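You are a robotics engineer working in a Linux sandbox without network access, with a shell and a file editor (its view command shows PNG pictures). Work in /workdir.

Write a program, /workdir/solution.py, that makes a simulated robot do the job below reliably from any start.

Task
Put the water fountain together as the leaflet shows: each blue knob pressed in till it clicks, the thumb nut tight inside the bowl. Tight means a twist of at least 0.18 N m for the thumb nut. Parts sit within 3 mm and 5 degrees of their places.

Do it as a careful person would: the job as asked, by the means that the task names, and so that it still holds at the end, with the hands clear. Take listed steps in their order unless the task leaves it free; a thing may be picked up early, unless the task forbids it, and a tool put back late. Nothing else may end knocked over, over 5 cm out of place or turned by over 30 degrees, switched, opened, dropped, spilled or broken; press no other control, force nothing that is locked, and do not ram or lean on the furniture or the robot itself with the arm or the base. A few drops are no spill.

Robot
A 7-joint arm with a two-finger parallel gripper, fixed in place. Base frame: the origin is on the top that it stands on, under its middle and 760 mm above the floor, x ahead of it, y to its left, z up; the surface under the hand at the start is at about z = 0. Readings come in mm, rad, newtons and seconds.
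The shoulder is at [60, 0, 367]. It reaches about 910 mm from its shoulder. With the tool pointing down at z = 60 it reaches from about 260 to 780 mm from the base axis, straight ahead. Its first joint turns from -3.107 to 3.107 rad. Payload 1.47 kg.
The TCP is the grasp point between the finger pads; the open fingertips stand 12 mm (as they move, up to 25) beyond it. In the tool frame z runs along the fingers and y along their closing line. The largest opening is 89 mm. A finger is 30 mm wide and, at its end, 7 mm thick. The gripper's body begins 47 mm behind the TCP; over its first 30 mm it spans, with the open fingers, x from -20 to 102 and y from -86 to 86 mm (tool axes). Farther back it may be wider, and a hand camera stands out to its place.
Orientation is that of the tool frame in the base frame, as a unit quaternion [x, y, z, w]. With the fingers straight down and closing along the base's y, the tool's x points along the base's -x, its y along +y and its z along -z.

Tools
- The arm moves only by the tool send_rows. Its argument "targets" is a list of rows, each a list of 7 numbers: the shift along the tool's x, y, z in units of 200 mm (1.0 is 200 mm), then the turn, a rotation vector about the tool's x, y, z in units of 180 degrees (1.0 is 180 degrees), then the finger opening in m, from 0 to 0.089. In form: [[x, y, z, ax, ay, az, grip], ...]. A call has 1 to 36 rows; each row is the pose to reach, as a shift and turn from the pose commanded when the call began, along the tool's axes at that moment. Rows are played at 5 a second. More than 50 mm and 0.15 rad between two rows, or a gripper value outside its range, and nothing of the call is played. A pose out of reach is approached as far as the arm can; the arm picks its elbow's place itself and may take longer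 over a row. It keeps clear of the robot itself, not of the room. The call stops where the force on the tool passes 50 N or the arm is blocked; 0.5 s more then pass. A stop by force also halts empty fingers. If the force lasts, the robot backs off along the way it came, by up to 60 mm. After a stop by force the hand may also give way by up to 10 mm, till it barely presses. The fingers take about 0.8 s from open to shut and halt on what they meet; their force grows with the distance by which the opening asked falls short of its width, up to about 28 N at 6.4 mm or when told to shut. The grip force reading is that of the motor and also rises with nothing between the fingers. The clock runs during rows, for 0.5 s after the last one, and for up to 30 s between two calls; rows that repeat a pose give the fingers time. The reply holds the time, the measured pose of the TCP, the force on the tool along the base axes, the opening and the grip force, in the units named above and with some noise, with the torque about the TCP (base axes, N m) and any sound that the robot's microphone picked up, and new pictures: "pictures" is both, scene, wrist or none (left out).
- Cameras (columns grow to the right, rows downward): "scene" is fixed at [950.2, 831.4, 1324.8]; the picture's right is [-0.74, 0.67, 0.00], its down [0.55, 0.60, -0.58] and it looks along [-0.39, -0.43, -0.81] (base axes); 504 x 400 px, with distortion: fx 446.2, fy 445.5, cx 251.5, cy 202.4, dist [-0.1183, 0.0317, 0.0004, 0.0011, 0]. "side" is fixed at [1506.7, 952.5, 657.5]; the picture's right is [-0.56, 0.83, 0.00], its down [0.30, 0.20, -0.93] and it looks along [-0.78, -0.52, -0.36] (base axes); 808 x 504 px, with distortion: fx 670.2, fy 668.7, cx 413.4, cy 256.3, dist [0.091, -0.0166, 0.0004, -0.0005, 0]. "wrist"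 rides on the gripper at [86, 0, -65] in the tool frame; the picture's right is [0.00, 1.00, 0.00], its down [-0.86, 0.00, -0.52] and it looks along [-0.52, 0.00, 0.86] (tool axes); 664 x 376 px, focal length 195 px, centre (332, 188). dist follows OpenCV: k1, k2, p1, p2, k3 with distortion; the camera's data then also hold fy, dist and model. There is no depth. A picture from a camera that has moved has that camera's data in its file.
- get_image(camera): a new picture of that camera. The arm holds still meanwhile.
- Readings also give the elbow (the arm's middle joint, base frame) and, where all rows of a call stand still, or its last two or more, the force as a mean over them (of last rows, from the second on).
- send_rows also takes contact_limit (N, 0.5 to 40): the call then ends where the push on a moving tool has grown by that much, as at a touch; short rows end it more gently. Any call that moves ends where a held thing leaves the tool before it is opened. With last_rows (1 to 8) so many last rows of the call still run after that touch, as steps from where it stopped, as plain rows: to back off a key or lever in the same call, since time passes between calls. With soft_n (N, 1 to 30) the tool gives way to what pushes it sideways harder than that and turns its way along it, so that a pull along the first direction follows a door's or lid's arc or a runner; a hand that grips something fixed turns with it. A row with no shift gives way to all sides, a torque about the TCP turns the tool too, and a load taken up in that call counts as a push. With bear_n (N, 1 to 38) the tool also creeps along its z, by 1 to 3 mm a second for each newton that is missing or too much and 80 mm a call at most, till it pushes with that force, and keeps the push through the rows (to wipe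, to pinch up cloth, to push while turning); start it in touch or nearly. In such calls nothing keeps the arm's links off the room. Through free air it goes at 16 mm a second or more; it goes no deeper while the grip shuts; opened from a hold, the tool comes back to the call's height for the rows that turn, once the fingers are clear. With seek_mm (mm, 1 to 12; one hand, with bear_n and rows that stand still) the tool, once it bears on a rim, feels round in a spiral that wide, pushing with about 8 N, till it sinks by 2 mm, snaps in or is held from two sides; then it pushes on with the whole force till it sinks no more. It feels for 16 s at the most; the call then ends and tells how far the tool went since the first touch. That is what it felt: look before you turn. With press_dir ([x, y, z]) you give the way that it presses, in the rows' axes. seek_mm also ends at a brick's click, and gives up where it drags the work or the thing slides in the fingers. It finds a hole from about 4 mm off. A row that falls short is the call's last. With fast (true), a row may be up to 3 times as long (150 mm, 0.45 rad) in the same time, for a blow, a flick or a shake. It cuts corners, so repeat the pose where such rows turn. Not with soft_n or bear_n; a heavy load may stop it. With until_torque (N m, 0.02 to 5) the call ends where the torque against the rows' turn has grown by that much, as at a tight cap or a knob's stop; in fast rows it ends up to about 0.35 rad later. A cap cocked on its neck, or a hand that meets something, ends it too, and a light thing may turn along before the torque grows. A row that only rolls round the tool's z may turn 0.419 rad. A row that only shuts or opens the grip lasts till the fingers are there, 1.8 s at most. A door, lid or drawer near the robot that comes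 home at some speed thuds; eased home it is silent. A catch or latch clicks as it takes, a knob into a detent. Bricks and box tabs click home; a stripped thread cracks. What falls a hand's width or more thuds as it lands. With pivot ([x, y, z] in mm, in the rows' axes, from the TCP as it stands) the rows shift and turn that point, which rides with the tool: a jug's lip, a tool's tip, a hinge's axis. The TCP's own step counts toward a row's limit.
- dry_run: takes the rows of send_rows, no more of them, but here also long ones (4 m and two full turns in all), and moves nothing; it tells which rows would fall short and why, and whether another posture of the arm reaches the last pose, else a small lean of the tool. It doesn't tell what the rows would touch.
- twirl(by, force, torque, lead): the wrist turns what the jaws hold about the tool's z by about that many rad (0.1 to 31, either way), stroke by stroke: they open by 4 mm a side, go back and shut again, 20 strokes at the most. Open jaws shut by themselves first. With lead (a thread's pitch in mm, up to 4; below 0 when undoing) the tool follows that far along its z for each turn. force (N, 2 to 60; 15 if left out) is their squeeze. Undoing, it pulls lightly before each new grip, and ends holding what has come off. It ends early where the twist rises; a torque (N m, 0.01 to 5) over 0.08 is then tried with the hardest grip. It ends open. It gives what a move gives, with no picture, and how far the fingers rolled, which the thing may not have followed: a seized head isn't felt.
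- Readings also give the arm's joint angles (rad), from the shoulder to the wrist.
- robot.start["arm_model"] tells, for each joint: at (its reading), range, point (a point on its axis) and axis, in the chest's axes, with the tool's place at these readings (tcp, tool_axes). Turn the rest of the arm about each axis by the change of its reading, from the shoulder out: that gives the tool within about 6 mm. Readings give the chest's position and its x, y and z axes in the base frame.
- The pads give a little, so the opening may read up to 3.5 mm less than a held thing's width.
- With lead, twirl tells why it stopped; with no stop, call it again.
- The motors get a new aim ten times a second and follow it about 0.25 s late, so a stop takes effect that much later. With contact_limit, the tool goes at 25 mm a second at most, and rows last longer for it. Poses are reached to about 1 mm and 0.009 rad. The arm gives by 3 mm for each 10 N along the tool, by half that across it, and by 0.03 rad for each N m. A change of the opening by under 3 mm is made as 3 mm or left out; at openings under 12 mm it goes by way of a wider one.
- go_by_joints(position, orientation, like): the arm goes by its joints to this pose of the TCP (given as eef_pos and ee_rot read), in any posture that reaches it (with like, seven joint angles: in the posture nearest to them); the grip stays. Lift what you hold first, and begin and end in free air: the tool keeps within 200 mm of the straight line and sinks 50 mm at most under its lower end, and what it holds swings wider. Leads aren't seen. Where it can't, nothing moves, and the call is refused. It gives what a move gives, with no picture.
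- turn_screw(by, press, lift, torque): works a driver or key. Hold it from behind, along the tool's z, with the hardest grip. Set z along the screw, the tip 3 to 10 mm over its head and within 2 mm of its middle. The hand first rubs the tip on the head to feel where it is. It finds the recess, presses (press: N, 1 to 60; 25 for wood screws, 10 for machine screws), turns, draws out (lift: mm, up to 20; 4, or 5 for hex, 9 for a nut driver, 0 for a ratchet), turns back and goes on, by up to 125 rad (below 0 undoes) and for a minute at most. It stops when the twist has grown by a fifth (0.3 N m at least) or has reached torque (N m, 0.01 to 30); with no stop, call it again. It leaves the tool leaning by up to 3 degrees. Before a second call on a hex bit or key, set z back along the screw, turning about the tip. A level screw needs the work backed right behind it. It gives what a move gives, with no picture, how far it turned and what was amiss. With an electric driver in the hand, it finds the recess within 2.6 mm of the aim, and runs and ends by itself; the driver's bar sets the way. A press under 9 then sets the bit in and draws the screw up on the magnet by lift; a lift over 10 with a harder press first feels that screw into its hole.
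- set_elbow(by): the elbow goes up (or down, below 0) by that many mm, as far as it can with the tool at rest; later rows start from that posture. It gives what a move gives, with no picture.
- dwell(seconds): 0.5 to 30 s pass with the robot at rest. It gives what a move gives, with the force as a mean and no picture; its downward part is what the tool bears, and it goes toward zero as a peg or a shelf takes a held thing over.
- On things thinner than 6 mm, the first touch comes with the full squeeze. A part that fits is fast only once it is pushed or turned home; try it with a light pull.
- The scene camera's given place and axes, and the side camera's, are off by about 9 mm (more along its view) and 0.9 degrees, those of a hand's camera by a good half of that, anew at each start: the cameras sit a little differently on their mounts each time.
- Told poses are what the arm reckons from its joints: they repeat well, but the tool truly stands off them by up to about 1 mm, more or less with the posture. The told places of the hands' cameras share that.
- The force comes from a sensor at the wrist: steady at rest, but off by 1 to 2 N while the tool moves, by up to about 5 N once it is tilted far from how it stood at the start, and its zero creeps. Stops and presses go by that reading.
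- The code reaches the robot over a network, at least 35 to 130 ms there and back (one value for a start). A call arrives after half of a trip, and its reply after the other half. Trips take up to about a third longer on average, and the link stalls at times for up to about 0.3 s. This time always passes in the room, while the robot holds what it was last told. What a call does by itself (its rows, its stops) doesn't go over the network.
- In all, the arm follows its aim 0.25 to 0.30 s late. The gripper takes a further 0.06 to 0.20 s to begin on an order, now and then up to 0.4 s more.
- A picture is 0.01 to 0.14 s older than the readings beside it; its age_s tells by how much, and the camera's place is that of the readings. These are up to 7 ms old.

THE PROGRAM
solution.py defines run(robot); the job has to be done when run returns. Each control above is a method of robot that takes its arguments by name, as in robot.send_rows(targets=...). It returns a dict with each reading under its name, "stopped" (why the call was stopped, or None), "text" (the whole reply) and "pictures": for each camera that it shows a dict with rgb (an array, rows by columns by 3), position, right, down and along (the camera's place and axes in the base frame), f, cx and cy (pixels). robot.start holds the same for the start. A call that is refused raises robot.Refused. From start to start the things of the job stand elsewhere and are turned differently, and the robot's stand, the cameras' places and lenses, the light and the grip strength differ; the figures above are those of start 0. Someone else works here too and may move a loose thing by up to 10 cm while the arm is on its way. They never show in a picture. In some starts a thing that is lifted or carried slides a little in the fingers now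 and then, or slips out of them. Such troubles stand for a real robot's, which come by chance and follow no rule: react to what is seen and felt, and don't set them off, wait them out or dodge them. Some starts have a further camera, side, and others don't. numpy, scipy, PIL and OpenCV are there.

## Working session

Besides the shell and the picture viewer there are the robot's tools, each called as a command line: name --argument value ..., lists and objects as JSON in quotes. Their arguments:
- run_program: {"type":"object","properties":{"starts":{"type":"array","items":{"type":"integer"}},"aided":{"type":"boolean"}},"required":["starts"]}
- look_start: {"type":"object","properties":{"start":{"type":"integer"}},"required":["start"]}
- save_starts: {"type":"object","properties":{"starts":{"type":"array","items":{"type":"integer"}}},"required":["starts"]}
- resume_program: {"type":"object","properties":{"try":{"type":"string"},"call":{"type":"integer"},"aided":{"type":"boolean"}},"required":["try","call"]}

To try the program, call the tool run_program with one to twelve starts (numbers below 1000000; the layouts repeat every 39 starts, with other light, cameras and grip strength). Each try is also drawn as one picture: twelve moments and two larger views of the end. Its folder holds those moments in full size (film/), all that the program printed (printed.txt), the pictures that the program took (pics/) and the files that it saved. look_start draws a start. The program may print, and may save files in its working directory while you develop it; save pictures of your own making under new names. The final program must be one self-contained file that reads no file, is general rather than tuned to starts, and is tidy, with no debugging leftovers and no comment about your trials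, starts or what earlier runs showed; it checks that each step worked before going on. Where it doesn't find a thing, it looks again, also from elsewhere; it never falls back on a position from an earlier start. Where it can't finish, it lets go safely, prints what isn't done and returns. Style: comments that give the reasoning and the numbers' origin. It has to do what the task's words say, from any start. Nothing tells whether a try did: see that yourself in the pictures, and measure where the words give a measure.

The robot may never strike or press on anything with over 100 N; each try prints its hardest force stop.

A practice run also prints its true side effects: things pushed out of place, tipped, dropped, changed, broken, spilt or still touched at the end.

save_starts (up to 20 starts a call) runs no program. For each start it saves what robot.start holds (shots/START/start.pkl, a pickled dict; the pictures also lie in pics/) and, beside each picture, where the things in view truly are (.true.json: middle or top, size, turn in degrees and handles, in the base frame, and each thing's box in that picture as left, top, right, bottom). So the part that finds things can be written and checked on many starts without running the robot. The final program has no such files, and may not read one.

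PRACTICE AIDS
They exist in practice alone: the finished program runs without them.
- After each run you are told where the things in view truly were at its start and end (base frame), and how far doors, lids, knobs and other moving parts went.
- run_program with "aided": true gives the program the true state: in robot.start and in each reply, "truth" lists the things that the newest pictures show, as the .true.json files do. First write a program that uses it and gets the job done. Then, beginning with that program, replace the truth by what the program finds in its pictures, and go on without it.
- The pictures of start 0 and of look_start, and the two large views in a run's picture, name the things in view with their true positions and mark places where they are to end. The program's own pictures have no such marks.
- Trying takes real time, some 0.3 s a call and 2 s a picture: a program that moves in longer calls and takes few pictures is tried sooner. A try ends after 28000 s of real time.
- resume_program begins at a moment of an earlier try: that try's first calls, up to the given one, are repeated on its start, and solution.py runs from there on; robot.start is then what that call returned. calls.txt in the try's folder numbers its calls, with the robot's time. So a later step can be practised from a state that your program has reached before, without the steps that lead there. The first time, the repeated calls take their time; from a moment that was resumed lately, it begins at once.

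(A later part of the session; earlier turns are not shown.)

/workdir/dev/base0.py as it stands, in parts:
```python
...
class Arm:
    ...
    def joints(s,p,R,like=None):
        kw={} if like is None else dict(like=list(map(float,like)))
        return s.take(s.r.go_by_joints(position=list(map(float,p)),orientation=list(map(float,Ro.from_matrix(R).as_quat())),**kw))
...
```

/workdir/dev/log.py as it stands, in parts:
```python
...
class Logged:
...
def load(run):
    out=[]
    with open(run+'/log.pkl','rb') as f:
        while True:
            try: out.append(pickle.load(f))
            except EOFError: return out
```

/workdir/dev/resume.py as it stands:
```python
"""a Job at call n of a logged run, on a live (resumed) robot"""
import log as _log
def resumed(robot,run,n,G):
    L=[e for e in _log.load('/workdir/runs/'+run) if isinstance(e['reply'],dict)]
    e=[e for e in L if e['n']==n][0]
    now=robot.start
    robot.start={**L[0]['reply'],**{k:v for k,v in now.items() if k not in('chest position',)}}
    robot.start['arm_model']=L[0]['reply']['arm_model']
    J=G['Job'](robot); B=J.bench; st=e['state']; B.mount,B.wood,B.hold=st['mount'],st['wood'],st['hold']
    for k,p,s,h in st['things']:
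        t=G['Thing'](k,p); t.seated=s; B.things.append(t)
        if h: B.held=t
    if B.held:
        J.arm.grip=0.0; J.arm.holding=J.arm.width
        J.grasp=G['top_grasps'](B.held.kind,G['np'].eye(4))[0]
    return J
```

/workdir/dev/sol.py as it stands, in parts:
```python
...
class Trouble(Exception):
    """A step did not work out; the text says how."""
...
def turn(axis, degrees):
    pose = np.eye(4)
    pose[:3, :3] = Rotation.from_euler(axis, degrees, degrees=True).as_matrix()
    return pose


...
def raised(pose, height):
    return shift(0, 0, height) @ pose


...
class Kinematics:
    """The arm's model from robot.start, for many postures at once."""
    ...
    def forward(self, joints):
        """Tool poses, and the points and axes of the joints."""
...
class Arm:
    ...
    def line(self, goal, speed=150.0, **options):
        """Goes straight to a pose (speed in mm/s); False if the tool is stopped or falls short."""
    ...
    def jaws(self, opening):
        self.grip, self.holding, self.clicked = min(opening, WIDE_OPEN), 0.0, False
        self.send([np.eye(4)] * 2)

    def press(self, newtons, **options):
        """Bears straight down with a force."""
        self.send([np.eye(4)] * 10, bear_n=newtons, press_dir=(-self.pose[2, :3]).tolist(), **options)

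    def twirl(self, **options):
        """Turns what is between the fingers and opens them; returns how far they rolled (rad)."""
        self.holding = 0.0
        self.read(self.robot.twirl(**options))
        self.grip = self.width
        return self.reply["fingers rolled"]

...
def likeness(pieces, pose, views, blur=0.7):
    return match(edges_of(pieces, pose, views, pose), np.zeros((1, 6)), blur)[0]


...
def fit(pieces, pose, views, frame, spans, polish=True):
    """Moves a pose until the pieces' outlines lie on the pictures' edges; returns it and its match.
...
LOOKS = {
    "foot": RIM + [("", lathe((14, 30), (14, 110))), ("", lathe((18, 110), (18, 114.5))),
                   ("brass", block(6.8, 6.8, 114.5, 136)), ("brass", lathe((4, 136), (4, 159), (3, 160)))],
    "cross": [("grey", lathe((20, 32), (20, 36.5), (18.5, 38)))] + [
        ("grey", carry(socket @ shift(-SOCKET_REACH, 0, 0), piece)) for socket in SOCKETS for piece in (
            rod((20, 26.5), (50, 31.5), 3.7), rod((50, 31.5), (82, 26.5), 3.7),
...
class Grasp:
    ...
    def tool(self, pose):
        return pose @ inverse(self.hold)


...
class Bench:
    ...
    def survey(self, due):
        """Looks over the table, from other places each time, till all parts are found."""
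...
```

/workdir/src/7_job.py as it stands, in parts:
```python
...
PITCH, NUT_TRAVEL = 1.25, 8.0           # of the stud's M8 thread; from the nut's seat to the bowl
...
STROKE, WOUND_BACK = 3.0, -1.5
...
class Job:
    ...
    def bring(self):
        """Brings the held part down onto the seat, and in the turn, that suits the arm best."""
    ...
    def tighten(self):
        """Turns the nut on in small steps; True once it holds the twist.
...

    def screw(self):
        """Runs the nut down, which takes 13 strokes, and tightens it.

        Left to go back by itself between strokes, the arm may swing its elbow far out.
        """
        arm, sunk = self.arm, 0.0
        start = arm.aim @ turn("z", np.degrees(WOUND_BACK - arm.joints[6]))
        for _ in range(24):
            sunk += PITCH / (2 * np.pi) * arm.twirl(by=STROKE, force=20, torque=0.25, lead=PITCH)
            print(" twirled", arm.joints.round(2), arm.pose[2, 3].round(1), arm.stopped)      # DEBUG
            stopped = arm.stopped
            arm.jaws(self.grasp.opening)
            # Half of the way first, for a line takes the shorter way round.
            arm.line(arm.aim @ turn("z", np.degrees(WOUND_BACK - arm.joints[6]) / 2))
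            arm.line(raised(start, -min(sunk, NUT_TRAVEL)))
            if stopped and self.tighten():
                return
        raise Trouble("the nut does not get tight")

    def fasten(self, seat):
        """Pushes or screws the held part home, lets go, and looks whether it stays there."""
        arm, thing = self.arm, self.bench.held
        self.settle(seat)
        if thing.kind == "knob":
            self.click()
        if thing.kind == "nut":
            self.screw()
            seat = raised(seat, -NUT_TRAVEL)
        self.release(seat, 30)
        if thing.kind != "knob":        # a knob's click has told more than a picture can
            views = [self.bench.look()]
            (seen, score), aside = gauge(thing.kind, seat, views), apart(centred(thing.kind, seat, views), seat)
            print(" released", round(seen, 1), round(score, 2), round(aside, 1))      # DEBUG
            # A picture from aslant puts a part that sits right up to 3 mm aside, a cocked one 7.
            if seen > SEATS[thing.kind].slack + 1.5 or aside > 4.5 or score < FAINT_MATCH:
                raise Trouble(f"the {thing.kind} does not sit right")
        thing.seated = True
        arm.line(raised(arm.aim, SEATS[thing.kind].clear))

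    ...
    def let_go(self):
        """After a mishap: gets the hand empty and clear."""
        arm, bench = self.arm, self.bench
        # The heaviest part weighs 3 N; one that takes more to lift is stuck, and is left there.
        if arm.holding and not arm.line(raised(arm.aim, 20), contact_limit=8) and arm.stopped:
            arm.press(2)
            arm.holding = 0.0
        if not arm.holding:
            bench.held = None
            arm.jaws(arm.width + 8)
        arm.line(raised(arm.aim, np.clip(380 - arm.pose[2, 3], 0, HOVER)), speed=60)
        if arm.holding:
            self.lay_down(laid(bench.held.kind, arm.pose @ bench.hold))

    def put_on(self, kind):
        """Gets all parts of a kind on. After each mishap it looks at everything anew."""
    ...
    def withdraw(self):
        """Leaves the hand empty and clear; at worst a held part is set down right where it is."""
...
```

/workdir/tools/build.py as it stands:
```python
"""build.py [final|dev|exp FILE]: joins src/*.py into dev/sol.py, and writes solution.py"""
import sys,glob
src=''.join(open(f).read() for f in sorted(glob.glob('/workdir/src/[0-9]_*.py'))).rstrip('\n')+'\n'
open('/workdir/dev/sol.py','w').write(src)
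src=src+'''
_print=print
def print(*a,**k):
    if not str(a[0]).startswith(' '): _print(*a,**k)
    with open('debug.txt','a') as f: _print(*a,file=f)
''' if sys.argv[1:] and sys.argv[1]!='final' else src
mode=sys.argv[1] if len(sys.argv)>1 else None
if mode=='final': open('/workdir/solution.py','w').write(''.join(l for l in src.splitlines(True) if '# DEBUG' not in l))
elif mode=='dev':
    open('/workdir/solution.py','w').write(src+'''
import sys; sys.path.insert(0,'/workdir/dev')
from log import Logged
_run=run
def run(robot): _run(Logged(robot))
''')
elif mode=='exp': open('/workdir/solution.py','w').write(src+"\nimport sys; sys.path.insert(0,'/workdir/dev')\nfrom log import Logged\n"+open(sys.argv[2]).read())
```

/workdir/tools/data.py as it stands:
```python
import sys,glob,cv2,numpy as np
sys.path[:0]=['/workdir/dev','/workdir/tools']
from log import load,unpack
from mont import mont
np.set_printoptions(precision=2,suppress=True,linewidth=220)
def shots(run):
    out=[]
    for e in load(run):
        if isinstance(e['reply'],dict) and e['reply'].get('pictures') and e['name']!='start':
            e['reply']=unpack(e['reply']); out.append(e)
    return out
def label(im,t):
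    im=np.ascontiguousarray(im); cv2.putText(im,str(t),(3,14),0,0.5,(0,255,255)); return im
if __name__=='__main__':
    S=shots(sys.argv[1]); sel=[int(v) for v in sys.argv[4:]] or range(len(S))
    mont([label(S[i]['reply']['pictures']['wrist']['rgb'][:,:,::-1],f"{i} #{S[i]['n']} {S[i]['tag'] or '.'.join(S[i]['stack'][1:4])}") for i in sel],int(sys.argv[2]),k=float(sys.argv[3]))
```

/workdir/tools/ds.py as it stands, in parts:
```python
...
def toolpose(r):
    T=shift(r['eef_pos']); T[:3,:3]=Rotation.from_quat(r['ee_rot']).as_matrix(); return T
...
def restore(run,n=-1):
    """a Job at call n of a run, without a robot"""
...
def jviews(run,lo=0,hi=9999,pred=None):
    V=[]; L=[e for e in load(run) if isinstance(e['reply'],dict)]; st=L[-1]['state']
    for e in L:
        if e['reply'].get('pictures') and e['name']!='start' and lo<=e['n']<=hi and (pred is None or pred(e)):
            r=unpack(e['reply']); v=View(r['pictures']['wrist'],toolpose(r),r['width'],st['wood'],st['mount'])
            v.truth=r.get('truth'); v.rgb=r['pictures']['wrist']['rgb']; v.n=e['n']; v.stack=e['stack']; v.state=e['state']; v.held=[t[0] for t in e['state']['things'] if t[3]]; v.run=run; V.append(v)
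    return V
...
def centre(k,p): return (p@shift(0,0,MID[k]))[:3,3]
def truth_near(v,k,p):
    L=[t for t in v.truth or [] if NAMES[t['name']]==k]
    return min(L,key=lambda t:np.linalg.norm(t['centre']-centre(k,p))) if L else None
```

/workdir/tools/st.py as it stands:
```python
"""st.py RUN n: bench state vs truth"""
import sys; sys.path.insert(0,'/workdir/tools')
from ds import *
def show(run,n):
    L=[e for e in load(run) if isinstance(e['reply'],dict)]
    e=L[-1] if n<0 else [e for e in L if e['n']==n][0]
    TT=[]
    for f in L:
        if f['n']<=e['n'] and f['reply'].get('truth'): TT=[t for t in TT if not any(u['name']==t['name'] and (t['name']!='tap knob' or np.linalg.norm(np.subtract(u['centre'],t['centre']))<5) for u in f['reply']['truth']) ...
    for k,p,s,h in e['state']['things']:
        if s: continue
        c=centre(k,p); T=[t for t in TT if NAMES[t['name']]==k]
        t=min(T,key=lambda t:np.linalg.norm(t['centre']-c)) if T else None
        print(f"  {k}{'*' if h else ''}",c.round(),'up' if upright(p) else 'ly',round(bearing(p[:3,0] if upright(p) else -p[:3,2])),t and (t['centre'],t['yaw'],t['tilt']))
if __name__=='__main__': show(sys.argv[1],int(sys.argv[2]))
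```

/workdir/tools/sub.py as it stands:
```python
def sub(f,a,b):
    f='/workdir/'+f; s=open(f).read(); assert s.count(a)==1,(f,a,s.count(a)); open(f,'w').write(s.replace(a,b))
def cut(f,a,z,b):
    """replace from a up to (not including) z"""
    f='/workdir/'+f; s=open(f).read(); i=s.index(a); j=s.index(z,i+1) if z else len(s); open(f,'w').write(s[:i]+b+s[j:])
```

```bash
cd /workdir && cat tools/slips.py; cat > /tmp/s1.py <<'E'
import sys,glob,os; sys.path.insert(0,'/workdir/tools')
from ds import *
n=0
for run in sorted(glob.glob('/workdir/runs/0[123][0-9]_*')):
    k=int(os.path.basename(run)[:3])
    if k<17 or k in (32,33,35,36,37,38) or not os.path.exists(run+'/log.pkl'): continue
    L=[e for e in load(run) if isinstance(e['reply'],dict)]; n+=1
    for p,e in zip(L,L[1:]):
        if not e.get('state'): continue
        held=[t[0] for t in e['state']['things'] if t[3]]
        r=e['reply']; q=p['reply']
        if held and q['width']>1 and 'jaws' not in e['stack'] and e['name']!='twirl' and 'screw' not in e['stack'] and (r['width']<q['width']-3 or 'left the tool' in r['text']):
            foot=[t[1] for t in e['state']['things'] if t[0]=='foot'][0][:2,3]
            print(os.path.basename(run),e['n'],held[0],'.'.join(e['stack'][-3:]),'from',np.round(q['eef_pos']),'to',np.round(r['eef_pos']),'dfoot',round(np.linalg.norm(r['eef_pos'][:2]-foot)),q['width'],r['width'])
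print(n)
E
python /tmp/s1.py
```

```text
"""slips.py RUNGLOB: where slips happened and where the part ended"""
import sys; sys.path.insert(0,'/workdir/tools')
from ds import *
for run in sorted(r for a in sys.argv[1:] for r in glob.glob(a)):
    L=[e for e in load(run) if isinstance(e['reply'],dict)]
    for i,e in enumerate(L):
        r=e['reply']
        if 'left the tool' in r['text'] or 'thud' in r['text']:
            h=[t for t in e['state']['things'] if t[3]]
            print(run[5:],e['n'],f"{r['t']:.0f}s",'.'.join(e['stack'][-3:]),[t[0] for t in h],'from',L[i-1]['reply']['eef_pos'],'at',r['eef_pos'],[l[:60] for l in r['text'].split('\n') if l.startswith(('heard','stopped'))])
            if h:
                k=h[0][0]
                for f in L[i+1:i+60]:
                    T=[t for t in f['reply'].get('truth') or [] if NAMES[t['name']]==k and np.linalg.norm(np.subtract(t['centre'][:2],r['eef_pos'][:2]))<250]
                    if T and f['reply'].get('pictures'): print('    then',f['n'],[(t['centre'],t['tilt']) for t in T]); break
017_start2 402 sieve take.line.send from [385. 474.  37.] to [385. 474. 121.] dfoot 325 16.0 0.0
017_start9 383 lid lower.go.travel from [576. 180. 276.] to [372.  48. 333.] dfoot 1 23.7 9.9
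018_start101 377 lid take.line.send from [430. 261.  71.] to [430. 261. 177.] dfoot 170 23.7 0.0
018_start106 255 bowl take.line.send from [ 325. -135.   80.] to [ 325. -134.  151.] dfoot 236 4.8 0.0
018_start107 460 nut take.line.send from [617.  57.  28.] to [618.  58. 133.] dfoot 231 29.7 0.0
019_start107 320 nut step.line.send from [ 519. -241.   30.] to [ 520. -241.  135.] dfoot 399 30.0 0.0
020_start119 53 cross lower.line.send from [381. 150. 229.] to [381. 150. 229.] dfoot 0 43.9 0.0
020_start119 203 knob lower.line.send from [404.  50. 208.] to [404.  51. 208.] dfoot 103 22.8 0.0
020_start119 408 washer lower.line.send from [382. 151. 223.] to [382. 151. 222.] dfoot 1 41.5 0.0
020_start129 52 cross lower.line.send from [393. 103. 230.] to [393. 103. 230.] dfoot 0 43.9 0.0
020_start129 163 knob line.send.call from [288. 594. 136.] to [288. 593. 226.] dfoot 501 22.8 0.0
020_start129 206 knob lower.line.send from [410.  -1. 206.] to [410.  -1. 206.] dfoot 106 22.1 0.0
020_start129 411 washer lower.line.send from [393. 104. 223.] to [393. 104. 222.] dfoot 1 42.0 0.0
021_start130 218 washer lower.line.send from [401.  89. 222.] to [401.  89. 222.] dfoot 0 40.8 0.0
021_start130 304 bowl lower.line.send from [370. 144. 277.] to [370. 144. 277.] dfoot 62 4.8 0.0
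021_start137 282 washer lower.line.send from [401.  92. 223.] to [401.  92. 222.] dfoot 0 42.0 0.0
021_start137 607 bowl lower.line.send from [374. 148. 276.] to [374. 148. 276.] dfoot 62 4.8 0.0
022_start196 271 knob click.press.send from [204. -14. 153.] to [203. -12. 144.] dfoot 93 22.0 22.3
022_start209 302 nut step.line.send from [ 519. -243.   30.] to [ 518. -243.   88.] dfoot 367 29.9 0.0
024_start214 153 knob step.line.send from [354. 542.  31.] to [353. 542. 136.] dfoot 453 22.8 0.0
025_start237 119 knob lower.go.travel from [247. 319. 226.] to [291. 302. 223.] dfoot 160 22.8 0.0
025_start240 124 knob step.line.send from [285. 630.  29.] to [285. 629. 118.] dfoot 495 22.8 0.0
025_start240 348 nut step.line.send from [ 313. -313.   28.] to [ 312. -313.  134.] dfoot 453 30.1 0.0
025_start242 183 knob travel.line.send from [292. 474. 134.] to [291. 473. 233.] dfoot 482 23.6 0.0
025_start249 54 cross step.line.send from [ 447. -218.   48.] to [ 448. -217.  140.] dfoot 238 44.0 12.1
025_start249 456 sieve step.line.send from [386. 327.  37.] to [386. 327. 142.] dfoot 323 16.1 0.0
026_start251 414 nut step.line.send from [ 497. -251.   54.] to [ 496. -251.  145.] dfoot 403 30.0 0.0
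027_start264 54 cross step.line.send from [ 507. -115.   48.] to [ 508. -115.  126.] dfoot 260 43.9 22.4
027_start265 286 nut lower.go.travel from [ 428. -506.  135.] to [ 421. -490.  141.] dfoot 501 29.9 0.0
027_start266 163 knob travel.line.send from [324. 620. 133.] to [324. 620. 223.] dfoot 481 22.8 0.0
027_start266 236 knob lower.go.travel from [251. 438. 132.] to [471. 280. 134.] dfoot 186 35.6 25.2
027_start266 351 nut step.line.send from [ 283. -308.   30.] to [ 283. -308.  135.] dfoot 452 30.0 0.0
027_start267 150 knob step.line.send from [300. 278.  28.] to [299. 278. 117.] dfoot 257 22.8 0.0
027_start267 220 knob step.line.send from [333. 196.  29.] to [332. 194. 134.] dfoot 167 22.8 0.0
027_start267 363 knob travel.line.send from [331. 163. 133.] to [330. 163. 223.] dfoot 140 23.2 16.8
027_start268 318 nut lower.go.travel from [ 319. -396.  133.] to [ 365. -379.  133.] dfoot 420 29.5 0.0
028_start266 87 knob step.line.send from [190. 309.  31.] to [189. 309. 135.] dfoot 233 22.8 0.0
028_start269 318 nut step.line.send from [ 349. -358.   31.] to [ 348. -359.  115.] dfoot 459 30.0 0.0
030_start266 431 lid step.line.send from [381. 313.  71.] to [381. 313. 156.] dfoot 175 23.6 0.0
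030_start303 386 washer step.line.send from [ 517. -416.   26.] to [ 517. -416.  130.] dfoot 540 41.6 9.9
030_start303 464 nut lower.go.travel from [ 306. -322.  132.] to [ 352. -313.  133.] dfoot 417 29.7 0.0
031_start313 195 knob step.line.send from [186. 172.  32.] to [185. 172. 137.] dfoot 195 22.9 17.9
034_start314 52 cross step.line.send from [423. -54.  48.] to [423. -54. 122.] dfoot 208 43.9 5.3
034_start320 77 knob step.line.send from [401. 422.  31.] to [400. 422.  89.] dfoot 425 23.2 0.0
034_start320 116 knob step.line.send from [327. 474.  31.] to [327. 474.  93.] dfoot 478 23.2 0.0
039_start399 83 knob step.line.send from [258. 538.  28.] to [258. 538. 133.] dfoot 503 22.8 14.8
039_start399 84 knob let_go.line.send from [258. 538. 133.] to [258. 538. 134.] dfoot 503 14.8 0.0
039_start400 81 knob step.line.send from [336. 526.  31.] to [336. 526. 124.] dfoot 436 22.8 0.0
039_start400 365 nut step.line.send from [ 333. -392.   30.] to [ 334. -391.  104.] dfoot 481 29.9 0.0
039_start400 586 lid step.line.send from [376. 253.  71.] to [375. 253. 140.] dfoot 165 23.7 0.0
039_start401 215 knob step.line.send from [396. 657.  31.] to [396. 656. 136.] dfoot 457 34.5 0.0
87
```

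```bash
cd /workdir && grep -h "^ over nut" runs/0[23]*/debug.txt | sort -k3 -n | awk '{printf "%s/%s/%s  ", $3,$4,$5}'; echo; grep -h "over nut" runs/02[5-8]*/printed.txt | awk '{printf "%s/%s/%s  ", $3,$4,$5}'
```

```text
-2.3/1.8/0.46  -1.1/1.0/0.63  -0.9/2.2/0.53  -0.7/2.0/0.47  -0.7/2.2/0.47  -0.6/0.0/0.72  -0.6/1.3/0.59  -0.6/1.5/0.57  -0.6/2.1/0.48  -0.5/1.9/0.51  -0.4/0.6/0.44  -0.4/1.0/0.63  -0.4/1.2/0.65  -0.4/1.4/0.52  -0.4/1.9/0.49  -0.3/0.6/0.65  -0.3/0.8/0.63  -0.3/1.3/0.6  -0.3/1.8/0.54  -0.3/2.0/0.56  -0.3/2.1/0.61  -0.2/1.2/0.54  -0.2/1.7/0.49  -0.2/2.2/0.48  -0.1/-0.1/0.59  -0.1/0.1/0.6  -0.1/1.2/0.51  -0.1/1.2/0.53  -0.1/1.6/0.5  -0.0/0.8/0.67  -0.0/1.0/0.79  -0.0/1.3/0.49  -0.0/2.1/0.51  -0.0/2.5/0.56  0.1/1.1/0.78  0.1/1.2/0.78  0.1/1.3/0.55  0.1/1.6/0.55  0.1/2.3/0.47  0.2/2.4/0.56  0.3/-0.4/0.61  0.3/2.1/0.48  0.4/1.8/0.47  0.4/2.6/0.51  0.4/2.8/0.45  0.5/0.9/0.5  0.5/2.1/0.51  0.6/1.5/0.54  0.6/1.6/0.53  0.6/2.0/0.53  0.7/0.9/0.66  0.8/0.1/0.65  0.8/3.0/0.54  0.9/2.0/0.38  1.0/2.5/0.55  1.4/1.8/0.53  1.5/1.5/0.68  2.7/4.0/0.54  
```

```bash
cd /workdir && cat > /tmp/s2.py <<'E'
import sys,glob,os; sys.path.insert(0,'/workdir/tools')
from ds import *
out=[]
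for run in sorted(glob.glob('/workdir/runs/0[23][0-9]_*')):
    k=int(os.path.basename(run)[:3])
    if k<25 or k in (32,33,35,36,37,38) or not os.path.exists(run+'/log.pkl'): continue
    V=jviews(run,pred=lambda e:'lower' in e['stack'] and 'bring' in e['stack'])
    for v in V:
        if not v.held or not v.truth: continue
        kind=v.held[0]; pose=v.tool@v.state['hold']; t=truth_near(v,kind,pose)
        if t is None: continue
        d=v.tool[:3,:3].T@(np.array(t['centre'])-centre(kind,pose))
        v.shares={}
        out.append((os.path.basename(run),v.n,kind,d,t['tilt'],pose,v if kind in('nut','washer') or np.linalg.norm(d)>2.5 else None))
for o in out:
    if np.linalg.norm(o[3])>2: print(o[0],o[1],o[2],o[3].round(1),o[4])
print(len(out))
pickle.dump([o for o in out if o[2]=='nut'],open('/tmp/nuts.pkl','wb'))
E
python /tmp/s2.py; ls -la /tmp/nuts.pkl
```

```text
025_start240 328 bowl [-0.7 -1.2  6.2] 1
025_start240 481 lid [ 5.3 -0.6 -0.6] 18
025_start242 347 bowl [ 0.  -0.5  6.4] 1
025_start242 436 sieve [-0.1 -0.7  7.8] 1
025_start242 458 lid [-6.6 -0.1 -0.8] 0
025_start249 114 cross [-1.9 -0.1  6.8] 0
025_start249 381 bowl [-0.7 -0.2  6.4] 1
025_start249 422 nut [-2.3 -0.3 -0.3] 0
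026_start250 394 sieve [-0.5  0.7  4.5] 0
030_start266 280 bowl [-0.3 -1.   7.8] 1
030_start302 372 sieve [-0.8  0.2  5. ] 0
030_start303 618 lid [ 1.2 -0.2  3.2] 1
030_start304 57 cross [ 1.8 -0.8 -0.3] 0
031_start312 279 washer [-2.2 -0.4  0.1] 0
031_start312 303 bowl [-1.1  0.4  4.1] 1
031_start312 364 nut [-2.5 -0.3  0.8] 0
031_start316 435 sieve [ 2.  -0.2  0.1] 0
031_start316 459 lid [ 2.  -0.2  0.3] 0
034_start314 2000 lid [-2.4  4.1  0.3] 0
034_start314 2092 lid [ 0.7 -0.3  4.8] 1
034_start316 353 bowl [ 1.  -1.5  0.9] 0
034_start316 474 lid [ 2.   0.1 -0.6] 0
034_start316 563 lid [-1.6 -2.4 -0.1] 0
034_start319 513 lid [-1.5  3.7  0.6] 0
034_start320 423 bowl [ 1.2 -0.6  7.3] 1
034_start320 501 sieve [0.3 0.4 3.7] 0
034_start320 608 lid [ 1.   3.8 -0.2] 0
039_start399 508 sieve [ 0.8 -0.   7. ] 1
039_start400 56 cross [ 0.9 -0.9  3.8] 0
039_start400 345 bowl [ 0.5 -1.4  9.2] 1
039_start401 56 cross [ 0.5 -0.   4.1] 0
039_start401 336 bowl [ 0.  -0.7  7. ] 1
039_start401 454 nut [ 5.  -0.3 -1.1] 0
039_start403 54 cross [ 1.4 -0.5  4.3] 0
039_start403 246 bowl [ 0.2 -1.4  4.3] 1
039_start403 386 sieve [0.4 0.  5. ] 0
039_start404 484 lid [2.2 0.1 0.7] 6
288
-rw-r--r-- 1 agent agent 234946306 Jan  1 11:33 /tmp/nuts.pkl
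```

```bash
cd /workdir && cat > /tmp/s3.py <<'E'
import sys,glob,os; sys.path.insert(0,'/workdir/tools')
from ds import *
out=pickle.load(open('/tmp/nuts.pkl','rb'))
E=[]
for run,n,kind,d,tilt,pose,v in out:
    frame=v.tool
    f,s=fit(LOOKS[kind],pose,[v],frame,(9,0,9,0,0,0))
    f,s=fit(LOOKS[kind],f,[v],frame,(3,0,3,0,0,0))
    e=v.tool[:3,:3].T@(f[:3,3]-pose[:3,3])
    E.append(e-d); print(run,n,d.round(1),e.round(1),round(s,2),round(likeness(LOOKS[kind],pose,[v]),2))
    v.shares={}
E=np.array(E); print(E.mean(0),E.std(0))
E
python /tmp/s3.py
```

```text
025_start234 387 [ 0.  -0.2 -0.4] [ 2.2 -0.  -3.8] 0.63 0.73
025_start237 534 [-0.8  0.4  0.3] [ 0.2 -0.  -0.2] 0.57 0.58
025_start240 405 [-0.9 -0.5  0.4] [ 0.9  0.  -2.5] 0.48 0.5
025_start241 409 [-0.8 -0.8 -0.2] [ 0.6 -0.  -1.2] 0.52 0.57
025_start242 391 [-0.6  0.1  0.2] [-0.2 -0.  -0.1] 0.41 0.4
025_start249 422 [-2.3 -0.3 -0.3] [ 0.1  0.  -1.5] 0.45 0.49
026_start235 491 [-0.5  0.4  0.8] [ 0.1  0.  -0.3] 0.49 0.5
026_start250 354 [-0.5  0.9  1. ] [ 1.  -0.  -1.2] 0.47 0.51
026_start251 471 [-0.1 -0.2 -0.1] [ 1.1 -0.  -1.8] 0.52 0.6
026_start252 367 [-1.1  0.2 -0.8] [ 0.6  0.  -2.1] 0.55 0.55
026_start253 307 [-0.6 -0.4  0.3] [ 1.6 -0.  -3.8] 0.6 0.63
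026_start255 306 [-0.3  0.5  0.1] [ 1.7 -0.  -1.3] 0.53 0.52
027_start264 403 [ 0.2  0.6 -0.3] [ 0.4 -0.  -0.8] 0.68 0.74
027_start265 361 [-0.7 -0.7 -0. ] [ 1.3  0.  -1.4] 0.51 0.54
027_start266 410 [-0.5  0.3  0.1] [ 1.  -0.  -0.8] 0.56 0.58
027_start268 376 [ 0.5  0.9 -0.3] [ 1.1 -0.  -1.2] 0.4 0.42
027_start274 356 [-0.8  0.3 -0.2] [ 0.7 -0.  -0.6] 0.5 0.52
028_start267 281 [-0.2  1.1 -0.2] [ 0.7 -0.  -2.1] 0.47 0.51
028_start269 377 [ 1.1 -0.9 -0. ] [ 1.6 -0.  -2.3] 0.52 0.59
028_start270 342 [-0.3 -0.   0.3] [ 0.8 -0.  -2.4] 0.54 0.6
028_start271 282 [ 0.2  0.5 -0.2] [ 1.4 -0.  -1.2] 0.6 0.61
028_start272 298 [0.5 0.1 1.4] [ 1.  -0.  -1.2] 0.37 0.38
029_start275 492 [-0.1 -0.7 -0.2] [ 2.  -0.  -3.1] 0.55 0.59
029_start276 356 [ 0.5 -0.5 -0.6] [ 1.1 -0.  -1.4] 0.61 0.65
029_start295 521 [-1.6 -0.3  0.2] [ 1.1 -0.  -2.5] 0.59 0.71
030_start266 324 [-0.1  0.6  0.6] [ 1.3 -0.  -0.3] 0.59 0.49
030_start300 384 [ 0.4 -0.2 -0.4] [ 0.6 -0.  -1.6] 0.65 0.72
030_start301 376 [-0.8  0.1 -0.3] [ 0.8  0.  -1.7] 0.44 0.45
030_start302 332 [-0.8 -0.9  1.5] [ 1.2  0.  -0.6] 0.54 0.51
030_start303 541 [-1.3 -0.6  0.6] [ 0.8 -0.  -2. ] 0.55 0.62
030_start304 305 [-0.7 -0.2 -0. ] [ 0.4  0.  -1.6] 0.44 0.48
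031_start312 364 [-2.5 -0.3  0.8] [-0.8  0.   0.3] 0.52 0.5
031_start313 342 [-0.3  0.2 -0.3] [ 1.  -0.  -2.1] 0.56 0.62
031_start314 284 [-0.8  0.3  0.2] [ 1.  -0.  -1.9] 0.51 0.55
031_start316 388 [ 1.3 -0.5 -1. ] [ 1.  -0.  -2.1] 0.55 0.61
031_start317 310 [ 0.  -0.  -0.7] [ 1.8 -0.  -3.3] 0.41 0.59
031_start318 287 [-0.5  0.3 -0.1] [ 1.1 -0.  -1.4] 0.5 0.53
034_start314 333 [ 0.1 -0.5  0.1] [ 0.6  0.  -1.8] 0.49 0.51
034_start316 396 [ 0.7 -0.1  0.1] [ 0.8  0.  -1.3] 0.55 0.61
034_start319 301 [ 0.5  0.2 -0.3] [ 1.8 -0.  -1.6] 0.55 0.57
034_start320 464 [ 0.2  0.1 -0.5] [ 1.9 -0.  -2. ] 0.47 0.52
039_start399 388 [-0.   0.4 -0.3] [ 1.5 -0.  -0.9] 0.63 0.62
039_start400 421 [ 0.1 -0.5 -0.2] [-0.   0.  -0.1] 0.59 0.59
039_start401 454 [ 5.  -0.3 -1.1] [ 4.9 -0.  -0.8] 0.69 0.11
039_start402 293 [ 0.2  0.  -0.2] [ 1.   0.  -1.4] 0.53 0.54
039_start403 288 [0.4 0.1 0.6] [ 1.   0.  -1.3] 0.56 0.58
039_start404 378 [-0.1  0.6  0.3] [-1.7  0.   0.5] 0.62 0.53
[ 1.17  0.   -1.48] [0.84 0.47 0.93]
```

```bash
cd /workdir && cat > /tmp/e4.py <<'E'
import sys; sys.path.insert(0,'/workdir/tools')
from sub import *
cut('src/7_job.py','''    def screw(self):''','''    def fasten(self, seat):''','''    def catch(self):
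        """Gives the nut a stroke without letting go, and tries it with a light pull.

        Its height does not tell: on top of the stud it stands only 2 mm higher.
        """
        arm = self.arm
        roll = np.degrees(WOUND_BACK + STROKE - arm.joints[6])
        arm.line(arm.aim @ turn("z", min(roll, 175)), bear_n=4, until_torque=0.2)
        arm.line(raised(arm.aim, 3.5))  # against a thread that holds, this gives about 7 N
        print(" pull", arm.force.round(1), arm.pose[2, 3].round(1))      # DEBUG
        if arm.force[2] > -4:
            raise Trouble("the nut did not catch the thread")
        arm.line(raised(arm.aim, -2.5))

    def screw(self):
        """Runs the nut down, which takes 13 strokes, and tightens it.

        Left to go back by itself between strokes, the arm may swing its elbow far out.
        """
        arm, sunk, stopped = self.arm, 0.0, None
        start = arm.aim @ turn("z", np.degrees(WOUND_BACK - arm.joints[6]))
        self.catch()
        for _ in range(24):
            arm.jaws(self.grasp.opening)
            # Half of the way first, for a line takes the shorter way round.
            arm.line(arm.aim @ turn("z", np.degrees(WOUND_BACK - arm.joints[6]) / 2))
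            arm.line(raised(start, -min(sunk, NUT_TRAVEL)))
            if stopped and self.tighten():
                return
            sunk += PITCH / (2 * np.pi) * arm.twirl(by=STROKE, force=20, torque=0.25, lead=PITCH)
            print(" twirled", arm.joints.round(2), arm.pose[2, 3].round(1), arm.stopped)      # DEBUG
            stopped = arm.stopped
            if arm.width < 1:
                raise Trouble("the nut has come off the stud")
        raise Trouble("the nut does not get tight")

''')
E
python /tmp/e4.py; cat > /tmp/x.py <<'E'

from resume import resumed
def run(robot):
    job=resumed(Logged(robot),'039_start401',454,globals())
    try: job.fasten(job.bring())
    except Trouble as t:
        print('TROUBLE',t); job.let_go(); job.bench.survey('nut'); job.put_on('nut')
    job.withdraw()
E
python tools/build.py exp /tmp/x.py
```

```text
(no output)
```

resume_program --try "039_start401" --call 454 --aided true

```text
start 401: the program ran to its end; ended at 1135 s after 136 calls; force stops 0; side effects: none; picture: runs/040_start401/film.png
truly, at the start (base frame, mm): fountain foot middle [380.0, 199.0, 80.0], turned 96.0 degrees; tap cross middle [415.0, 0.0, 19.0], turned 135.0 degrees; cork washer middle [382.0, -325.0, 4.0], turned -110.0 degrees; glass bowl middle [245.0, -130.0, 38.0], turned 90.0 degrees; ice sieve middle [385.0, 525.0, 16.0], turned 90.0 degrees; domed lid middle [425.0, 375.0, 33.0], turned 91.0 degrees; tap knob middle [318.0, 366.0, 12.0], turned 95.0 degrees; tap knob middle [402.0, 632.0, 12.0], turned 19.0 degrees; tap knob middle [262.0, 346.0, 12.0], turned 7.0 degrees; tap knob middle [299.0, 665.0, 12.0], turned -169.0 degrees; thumb nut middle [349.0, -195.0, 16.0], turned -146.0 degrees
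truly, at the end (base frame, mm): fountain foot middle [380.0, 200.0, 80.0], turned 95.0 degrees; tap cross middle [380.0, 200.0, 118.0], turned -175.0 degrees; cork washer middle [381.0, 200.0, 141.0], turned -16.0 degrees; glass bowl middle [380.0, 201.0, 182.0], turned -115.0 degrees; ice sieve middle [385.0, 525.0, 16.0], turned 90.0 degrees; domed lid middle [425.0, 375.0, 33.0], turned 91.0 degrees; tap knob middle [288.0, 192.0, 142.0], turned 96.0 degrees; tap knob middle [388.0, 108.0, 142.0], turned -29.0 degrees; tap knob middle [372.0, 292.0, 142.0], turned 80.0 degrees; tap knob middle [471.0, 208.0, 142.0], turned 7.0 degrees; thumb nut middle [380.0, 200.0, 174.0], turned -43.0 degrees
TROUBLE the nut did not catch the thread
```

```bash
cd /workdir; cat runs/040_start401/debug.txt; python tools/tr.py runs/040_start401 1 14 nut | cut -c1-260; python - <<'E'
import sys; sys.path.insert(0,'tools')
from ds import *
print([e['n'] for e in load('runs/040_start401') if 'catch' in e['stack']])
E
```

```text
 over nut 1.5 1.6 0.67
 pull [ 0.  -0.4 -1. ] 215.3
TROUBLE the nut did not catch the thread
 foot [-0.4 -0.2] 0.4
 near nut [0.73 0.68]
 over nut -0.7 0.5 0.56
 pull [ 3.3  1.2 -6.4] 209.9
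 twirled [ 0.3  -0.13  0.26  2.54  0.04  0.72  1.46] 212.2 None
 twirled [ 0.28 -0.11  0.28  2.53  0.04  0.73  1.47] 209.4 None
 twirled [ 0.26 -0.12  0.3   2.54  0.06  0.72  1.45] 209.4 None
 twirled [ 0.24 -0.12  0.32  2.54  0.05  0.71  1.46] 207.9 None
 twirled [ 0.23 -0.12  0.33  2.54  0.06  0.71  1.46] 208.0 None
 twirled [ 0.22 -0.12  0.34  2.54  0.05  0.71  1.46] 207.2 None
 twirled [ 0.22 -0.11  0.34  2.55  0.06  0.7   1.46] 205.8 None
 twirled [ 0.22 -0.11  0.34  2.54  0.06  0.7   1.45] 205.6 None
 twirled [ 0.21 -0.11  0.35  2.55  0.06  0.7   1.45] 205.4 None
 twirled [ 0.21 -0.11  0.35  2.55  0.06  0.7   1.45] 204.6 None
 twirled [ 0.21 -0.1   0.35  2.54  0.06  0.7   1.45] 203.7 None
 twirled [ 0.33 -0.1   0.23  2.54  0.03  0.7  -0.52] 202.4 the twist at the wrist rose to the torque asked for
 twists [0.   0.28 0.29 0.38]
 released 0.2 0.79 0.6
1 790s lower.go.travel  [379.6 199.8 312.9] F [ 0.3 -0.2 -1. ] w 28.8  
2 791s lower.look.send  [379.6 199.8 312.9] F [ 0.3 -0.1 -1. ] w 28.8  *nut[-2.6  4.2  1.3] t0
3 799s lower.line.send {'contact_limit': 4} [380.4 199.3 212.7] F [-0.3 -0.4  0.2] w 28.8 stopped in row 36: the force on the tool changed by as much as was asked; the commanded pose now lies on the row's line, as far along as the tool got 
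4 801s settle.press.send {'bear_n': 4} [380.5 199.3 212.7] F [-1.  -0.8  2.6] w 28.8  
5 802s arrived.look.send  [380.5 199.3 212.7] F [-0.9 -0.8  2.6] w 28.8  *nut[-2.5  4.7  1.5] t0
6 808s catch.line.send {'bear_n': 4, 'until_torque': 0.2} [379.4 199.6 212.8] F [0.4 0.2 0.6] w 28.8  
7 809s catch.line.send  [379.9 200.  215.3] F [ 0.  -0.4 -1. ] w 28.8  
8 811s let_go.line.send {'contact_limit': 8} [380.2 199.8 235.5] F [ 0.  -0.2 -1.1] w 28.8  
9 813s let_go.line.send  [380.  199.8 340.5] F [ 0.2 -0.2 -1. ] w 28.8  
10 815s lower.go.travel  [505.5  69.1 263.7] F [ 0.  -0.4 -1. ] w 28.8  
11 818s lower.go.travel  [ 545.2 -124.5  159.3] F [ 0.4 -0.2 -0.9] w 28.8  
12 825s lower.line.send {'contact_limit': 4} [ 544.8 -124.4   53.8] F [ 0.  -0.1 -0.9] w 28.8  
13 826s lower.line.send {'contact_limit': 4} [ 545.2 -123.9   52.6] F [-1.   0.4  2.5] w 28.8  
14 828s release.jaws.send  [ 545.  -124.    51.1] F [-0.  -0.1  0.8] w 42.9  
[6, 7, 52, 53, 54]
```

```bash
cd /workdir && python tools/tr.py runs/040_start401 48 60 nut | cut -c1-260
```

```text
48 882s lower.look.send  [380.  199.6 313.5] F [ 0.1 -0.2 -0.8] w 29.1  *nut[0.  0.4 0.7] t0
49 890s lower.line.send {'contact_limit': 4} [380.4 199.6 210.5] F [-0.4 -0.4  0.1] w 28.8 stopped in row 36: the force on the tool changed by as much as was asked; the commanded pose now lies on the row's line, as far along as the tool got 
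50 893s settle.press.send {'bear_n': 4} [380.4 199.6 210.5] F [-1.1 -0.8  2.6] w 28.8  
51 893s arrived.look.send  [380.4 199.6 210.5] F [-1.1 -0.8  2.7] w 28.8  *nut[-0.4 -0.6  0.7] t0
52 899s catch.line.send {'bear_n': 4, 'until_torque': 0.2} [380.  199.8 209.8] F [-0.7 -1.3  3.1] w 28.8  
53 900s catch.line.send  [379.9 199.8 209.9] F [ 3.3  1.2 -6.4] w 28.8  
54 900s catch.line.send  [380.  199.8 209.8] F [ 0.4 -0.5  0. ] w 28.8  
55 902s screw.jaws.send  [380.  199.8 209.8] F [ 0.1 -0.1  0.1] w 43.2  
56 905s screw.line.send  [379.9 200.2 209.6] F [ 0.  -0.1 -0.3] w 43.2  
57 908s screw.line.send  [380.3 199.7 212.4] F [ 0.1 -0.1 -0.1] w 43.2  
58 917s fasten.screw.twirl {'by': 3.0, 'force': 20, 'torque': 0.25, 'lead': 1.25} [380.1 200.1 212.2] F [-0.  -0.2  0. ] w 44.7 fingers rolled: 3.002 | strokes: 2 
59 918s screw.jaws.send  [380.3 200.  213.1] F [ 0.1 -0.1  0. ] w 41.7  
60 921s screw.line.send  [380.  199.9 212.5] F [ 0.  -0.1  0. ] w 41.7  
```

```bash
cd /workdir && cat > /tmp/e5.py <<'E'
import sys; sys.path.insert(0,'/workdir/tools')
from sub import *
sub('src/7_job.py','''        arm.line(raised(arm.aim, 3.5))  # against a thread that holds, this gives about 7 N
''','''        arm.line(raised(arm.aim, 4))    # the arm gives, so this pulls with 8 N if the thread holds
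''')
sub('src/7_job.py','''        arm.line(raised(arm.aim, -2.5))

    def screw''','''        arm.press(2)

    def screw''')
E
python /tmp/e5.py; python - <<'E'
import sys; sys.path.insert(0,'/workdir/tools')
from ds import *
L=[e for e in load('runs/039_start401') if isinstance(e['reply'],dict)]
J=restore('runs/039_start401',349)
np.set_printoptions(suppress=True,precision=2)
for n in (348,349,375,376):
    e=[e for e in L if e['n']==n][0]; r=e['reply']; T=toolpose(r)
    print(n,r['joint angles'],r['eef_pos'],T[:3,0],T[:3,2],r['elbow'])
E
python tools/st.py runs/039_start401 349
```

```text
348 [0.024, -0.454, 0.271, 2.951, 1.74, -0.852, -0.768] [332.2, -170.8, 342.6] [ 0.29 -0.42  0.86] [ 0.49 -0.7  -0.52] [-23.1, 12.0, 652.9]
349 [-0.002, -0.305, 0.323, 3.046, 1.559, -0.873, -0.449] [332.1, -170.2, 306.0] [ 0.29 -0.42  0.86] [ 0.49 -0.7  -0.51] [19.2, 17.0, 660.9]
375 [0.005, -0.468, 0.293, 2.96, 1.745, -0.841, -0.771] [330.6, -170.3, 342.4] [ 0.29 -0.42  0.86] [ 0.49 -0.7  -0.51] [-27.0, 15.0, 651.0]
376 [-0.019, -0.342, 0.344, 3.044, 1.587, -0.855, -0.497] [330.7, -170.6, 311.5] [ 0.3  -0.42  0.86] [ 0.49 -0.7  -0.51] [9.1, 18.8, 660.1]
  leaflet [203. 576.  -0.] up 87 ([109.0, 582.0, 133.0], 87.0, 0)
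  lid [424. 376.  33.] up 0 ([425.0, 375.0, 33.0], 91.0, 0)
  sieve [384. 524.  16.] up 0 ([385.0, 525.0, 16.0], 90.0, 0)
  nut [ 349. -195.   16.] ly -55 ([349.0, -195.0, 16.0], -146.0, 93)
  holder [259. 541.  10.] up 90 ([260.0, 540.0, 10.0], 180.0, 0)
```

```bash
cd /workdir && cat > /tmp/s4.py <<'E'
import sys,glob,os; sys.path.insert(0,'/workdir/tools')
from ds import *
np.set_printoptions(suppress=True,precision=2,linewidth=200)
rows=[]
for run in sorted(glob.glob('/workdir/runs/0[123][0-9]_*')):
    k=int(os.path.basename(run)[:3])
    if k<17 or not os.path.exists(run+'/log.pkl'): continue
    A=load(run); L=[e for e in A if isinstance(e['reply'],dict)]
    if 'arm_model' not in L[0]['reply']: continue
    try: K=Kinematics(L[0]['reply'])
    except Exception: continue
    J=np.array([e['reply']['joint angles'] for e in L]); P=K.forward(J)[1]
    d=np.hypot(P[:,5,0]-60,P[:,5,1])
    for e,j,dd,p in zip(L,J,d,P):
        t=e['reply']['text']
        if "robot's body" in t or 'out of reach' in t:
            print(os.path.basename(run),e['n'],'.'.join(e['stack'][-3:]),j,p[5].round(),round(dd),[l[40:130] for l in t.split('\n') if 'body' in l or 'out of reach' in l])
        else: rows.append((dd,p[5,2],j[3]))
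    for e in A:
        if isinstance(e['reply'],str): print(os.path.basename(run),e['n'],'REFUSED',e['reply'][:120])
R=np.array(rows); print(np.sort(R[:,2])[-30:]); print(R[np.argsort(R[:,0])][:200:10])
E
python /tmp/s4.py 2>&1 | grep -v 034_start314 | cut -c1-260 | tail -70
```

```text
018_start103 184 take.line.send [ 0.98  0.24  0.02  2.71 -0.36  0.7  -0.13] [202. 219. 318.] 261 ["rm can: row 1 (row 1: the arm would meet the robot's body; short by 16.0 mm and 0.0 rad)"]
018_start103 214 take.line.send [ 0.78  0.24  0.21  2.72 -0.45  0.71 -0.07] [204. 217. 318.] 260 ["rm can: row 1 (row 1: the arm would meet the robot's body; short by 15.0 mm and 0.0 rad)"]
018_start103 244 take.line.send [ 0.81  0.24  0.17  2.71 -0.42  0.71 -0.08] [206. 216. 317.] 261 ["rm can: row 1 (row 1: the arm would meet the robot's body; short by 18.0 mm and 0.0 rad)"]
018_start103 274 take.line.send [ 0.78  0.24  0.2   2.71 -0.45  0.72 -0.07] [204. 217. 318.] 261 ["rm can: row 1 (row 1: the arm would meet the robot's body; short by 16.0 mm and 0.0 rad)"]
018_start103 304 take.line.send [ 0.77  0.24  0.21  2.71 -0.44  0.72 -0.07] [206. 217. 318.] 262 ["rm can: row 1 (row 1: the arm would meet the robot's body; short by 16.0 mm and 0.0 rad)"]
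018_start103 334 take.line.send [ 0.77  0.25  0.2   2.71 -0.44  0.72 -0.07] [206. 218. 317.] 262 ["rm can: row 1 (row 1: the arm would meet the robot's body; short by 18.0 mm and 0.0 rad)"]
018_start103 364 take.line.send [ 0.78  0.24  0.2   2.72 -0.44  0.71 -0.07] [205. 216. 317.] 260 ["rm can: row 1 (row 1: the arm would meet the robot's body; short by 18.0 mm and 0.0 rad)"]
018_start103 394 take.line.send [ 0.77  0.24  0.21  2.71 -0.44  0.72 -0.07] [206. 217. 318.] 262 ["rm can: row 1 (row 1: the arm would meet the robot's body; short by 16.0 mm and 0.0 rad)"]
018_start103 424 take.line.send [ 1.01  0.23 -0.01  2.72 -0.36  0.7  -0.14] [201. 219. 318.] 260 ["rm can: row 1 (row 1: the arm would meet the robot's body; short by 16.0 mm and 0.0 rad)"]
018_start103 454 take.line.send [ 0.77  0.23  0.21  2.73 -0.46  0.71 -0.08] [202. 214. 319.] 257 ["rm can: row 1 (row 1: the arm would meet the robot's body; short by 16.0 mm and 0.0 rad)"]
018_start103 484 take.line.send [ 0.99  0.23  0.    2.72 -0.36  0.69 -0.13] [201. 216. 318.] 258 ["rm can: row 1 (row 1: the arm would meet the robot's body; short by 16.0 mm and 0.0 rad)"]
018_start103 514 take.line.send [ 0.77  0.24  0.21  2.71 -0.44  0.72 -0.07] [205. 217. 318.] 261 ["rm can: row 1 (row 1: the arm would meet the robot's body; short by 16.0 mm and 0.0 rad)"]
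018_start103 544 take.line.send [ 0.77  0.24  0.21  2.71 -0.45  0.72 -0.07] [205. 217. 318.] 261 ["rm can: row 1 (row 1: the arm would meet the robot's body; short by 16.0 mm and 0.0 rad)"]
018_start103 574 take.line.send [ 0.77  0.25  0.2   2.71 -0.44  0.72 -0.07] [206. 217. 317.] 262 ["rm can: row 1 (row 1: the arm would meet the robot's body; short by 18.0 mm and 0.0 rad)"]
018_start103 604 take.line.send [ 0.77  0.24  0.21  2.71 -0.45  0.72 -0.07] [205. 218. 318.] 262 ["rm can: row 1 (row 1: the arm would meet the robot's body; short by 18.0 mm and 0.0 rad)"]
025_start241 269 REFUSED it found no way there; nothing moved
027_start265 155 REFUSED it found no way there; nothing moved
027_start266 167 let_go.line.send [ 1.33  1.23 -1.52  0.32  1.39  1.93  2.82] [286. 570. 578.] 613 ['rm can: row 1 (row 1: the arm is stretched; short by 10.0 mm and 0.017 rad)']
027_start267 1223 take.go.travel [-1.22 -0.85  0.57  2.72 -2.13 -0.59 -0.51] [241. -79. 542.] 198 [" the robot's body); the commanded pose is now the measured one"]
039_start401 349 travel.line.send [-0.   -0.3   0.32  3.05  1.56 -0.87 -0.45] [219.  51. 375.] 167 ["rm can: row 2 (row 2: the arm would meet the robot's body; short by 15.0 mm and 0.0 rad)"]
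039_start401 376 travel.line.send [-0.02 -0.34  0.34  3.04  1.59 -0.85 -0.5 ] [219.  52. 381.] 167 ["rm can: row 2 (row 2: the arm would meet the robot's body; short by 21.0 mm and 0.0 rad)"]
[3.1  3.1  3.1  3.1  3.1  3.1  3.1  3.1  3.1  3.1  3.1  3.1  3.1  3.1  3.1  3.1  3.1  3.1  3.11 3.11 3.11 3.11 3.11 3.11 3.11 3.11 3.11 3.11 3.11 3.11]
[[123.36 566.57   2.82]
 [124.47 567.09   2.81]
 [124.9  566.82   2.81]
 [125.12 566.87   2.81]
 [125.27 566.59   2.81]
 [125.51 567.32   2.81]
 [125.69 567.02   2.81]
 [125.78 566.56   2.81]
 [126.03 567.34   2.81]
 [126.12 567.12   2.81]
 [126.38 566.93   2.81]
 [126.99 567.24   2.81]
 [138.82 562.84   2.8 ]
 [139.04 563.84   2.8 ]
 [139.12 563.03   2.8 ]
 [139.21 563.65   2.8 ]
 [139.42 564.34   2.8 ]
 [139.44 564.83   2.79]
 [139.46 564.12   2.8 ]
 [139.51 564.05   2.8 ]]
```

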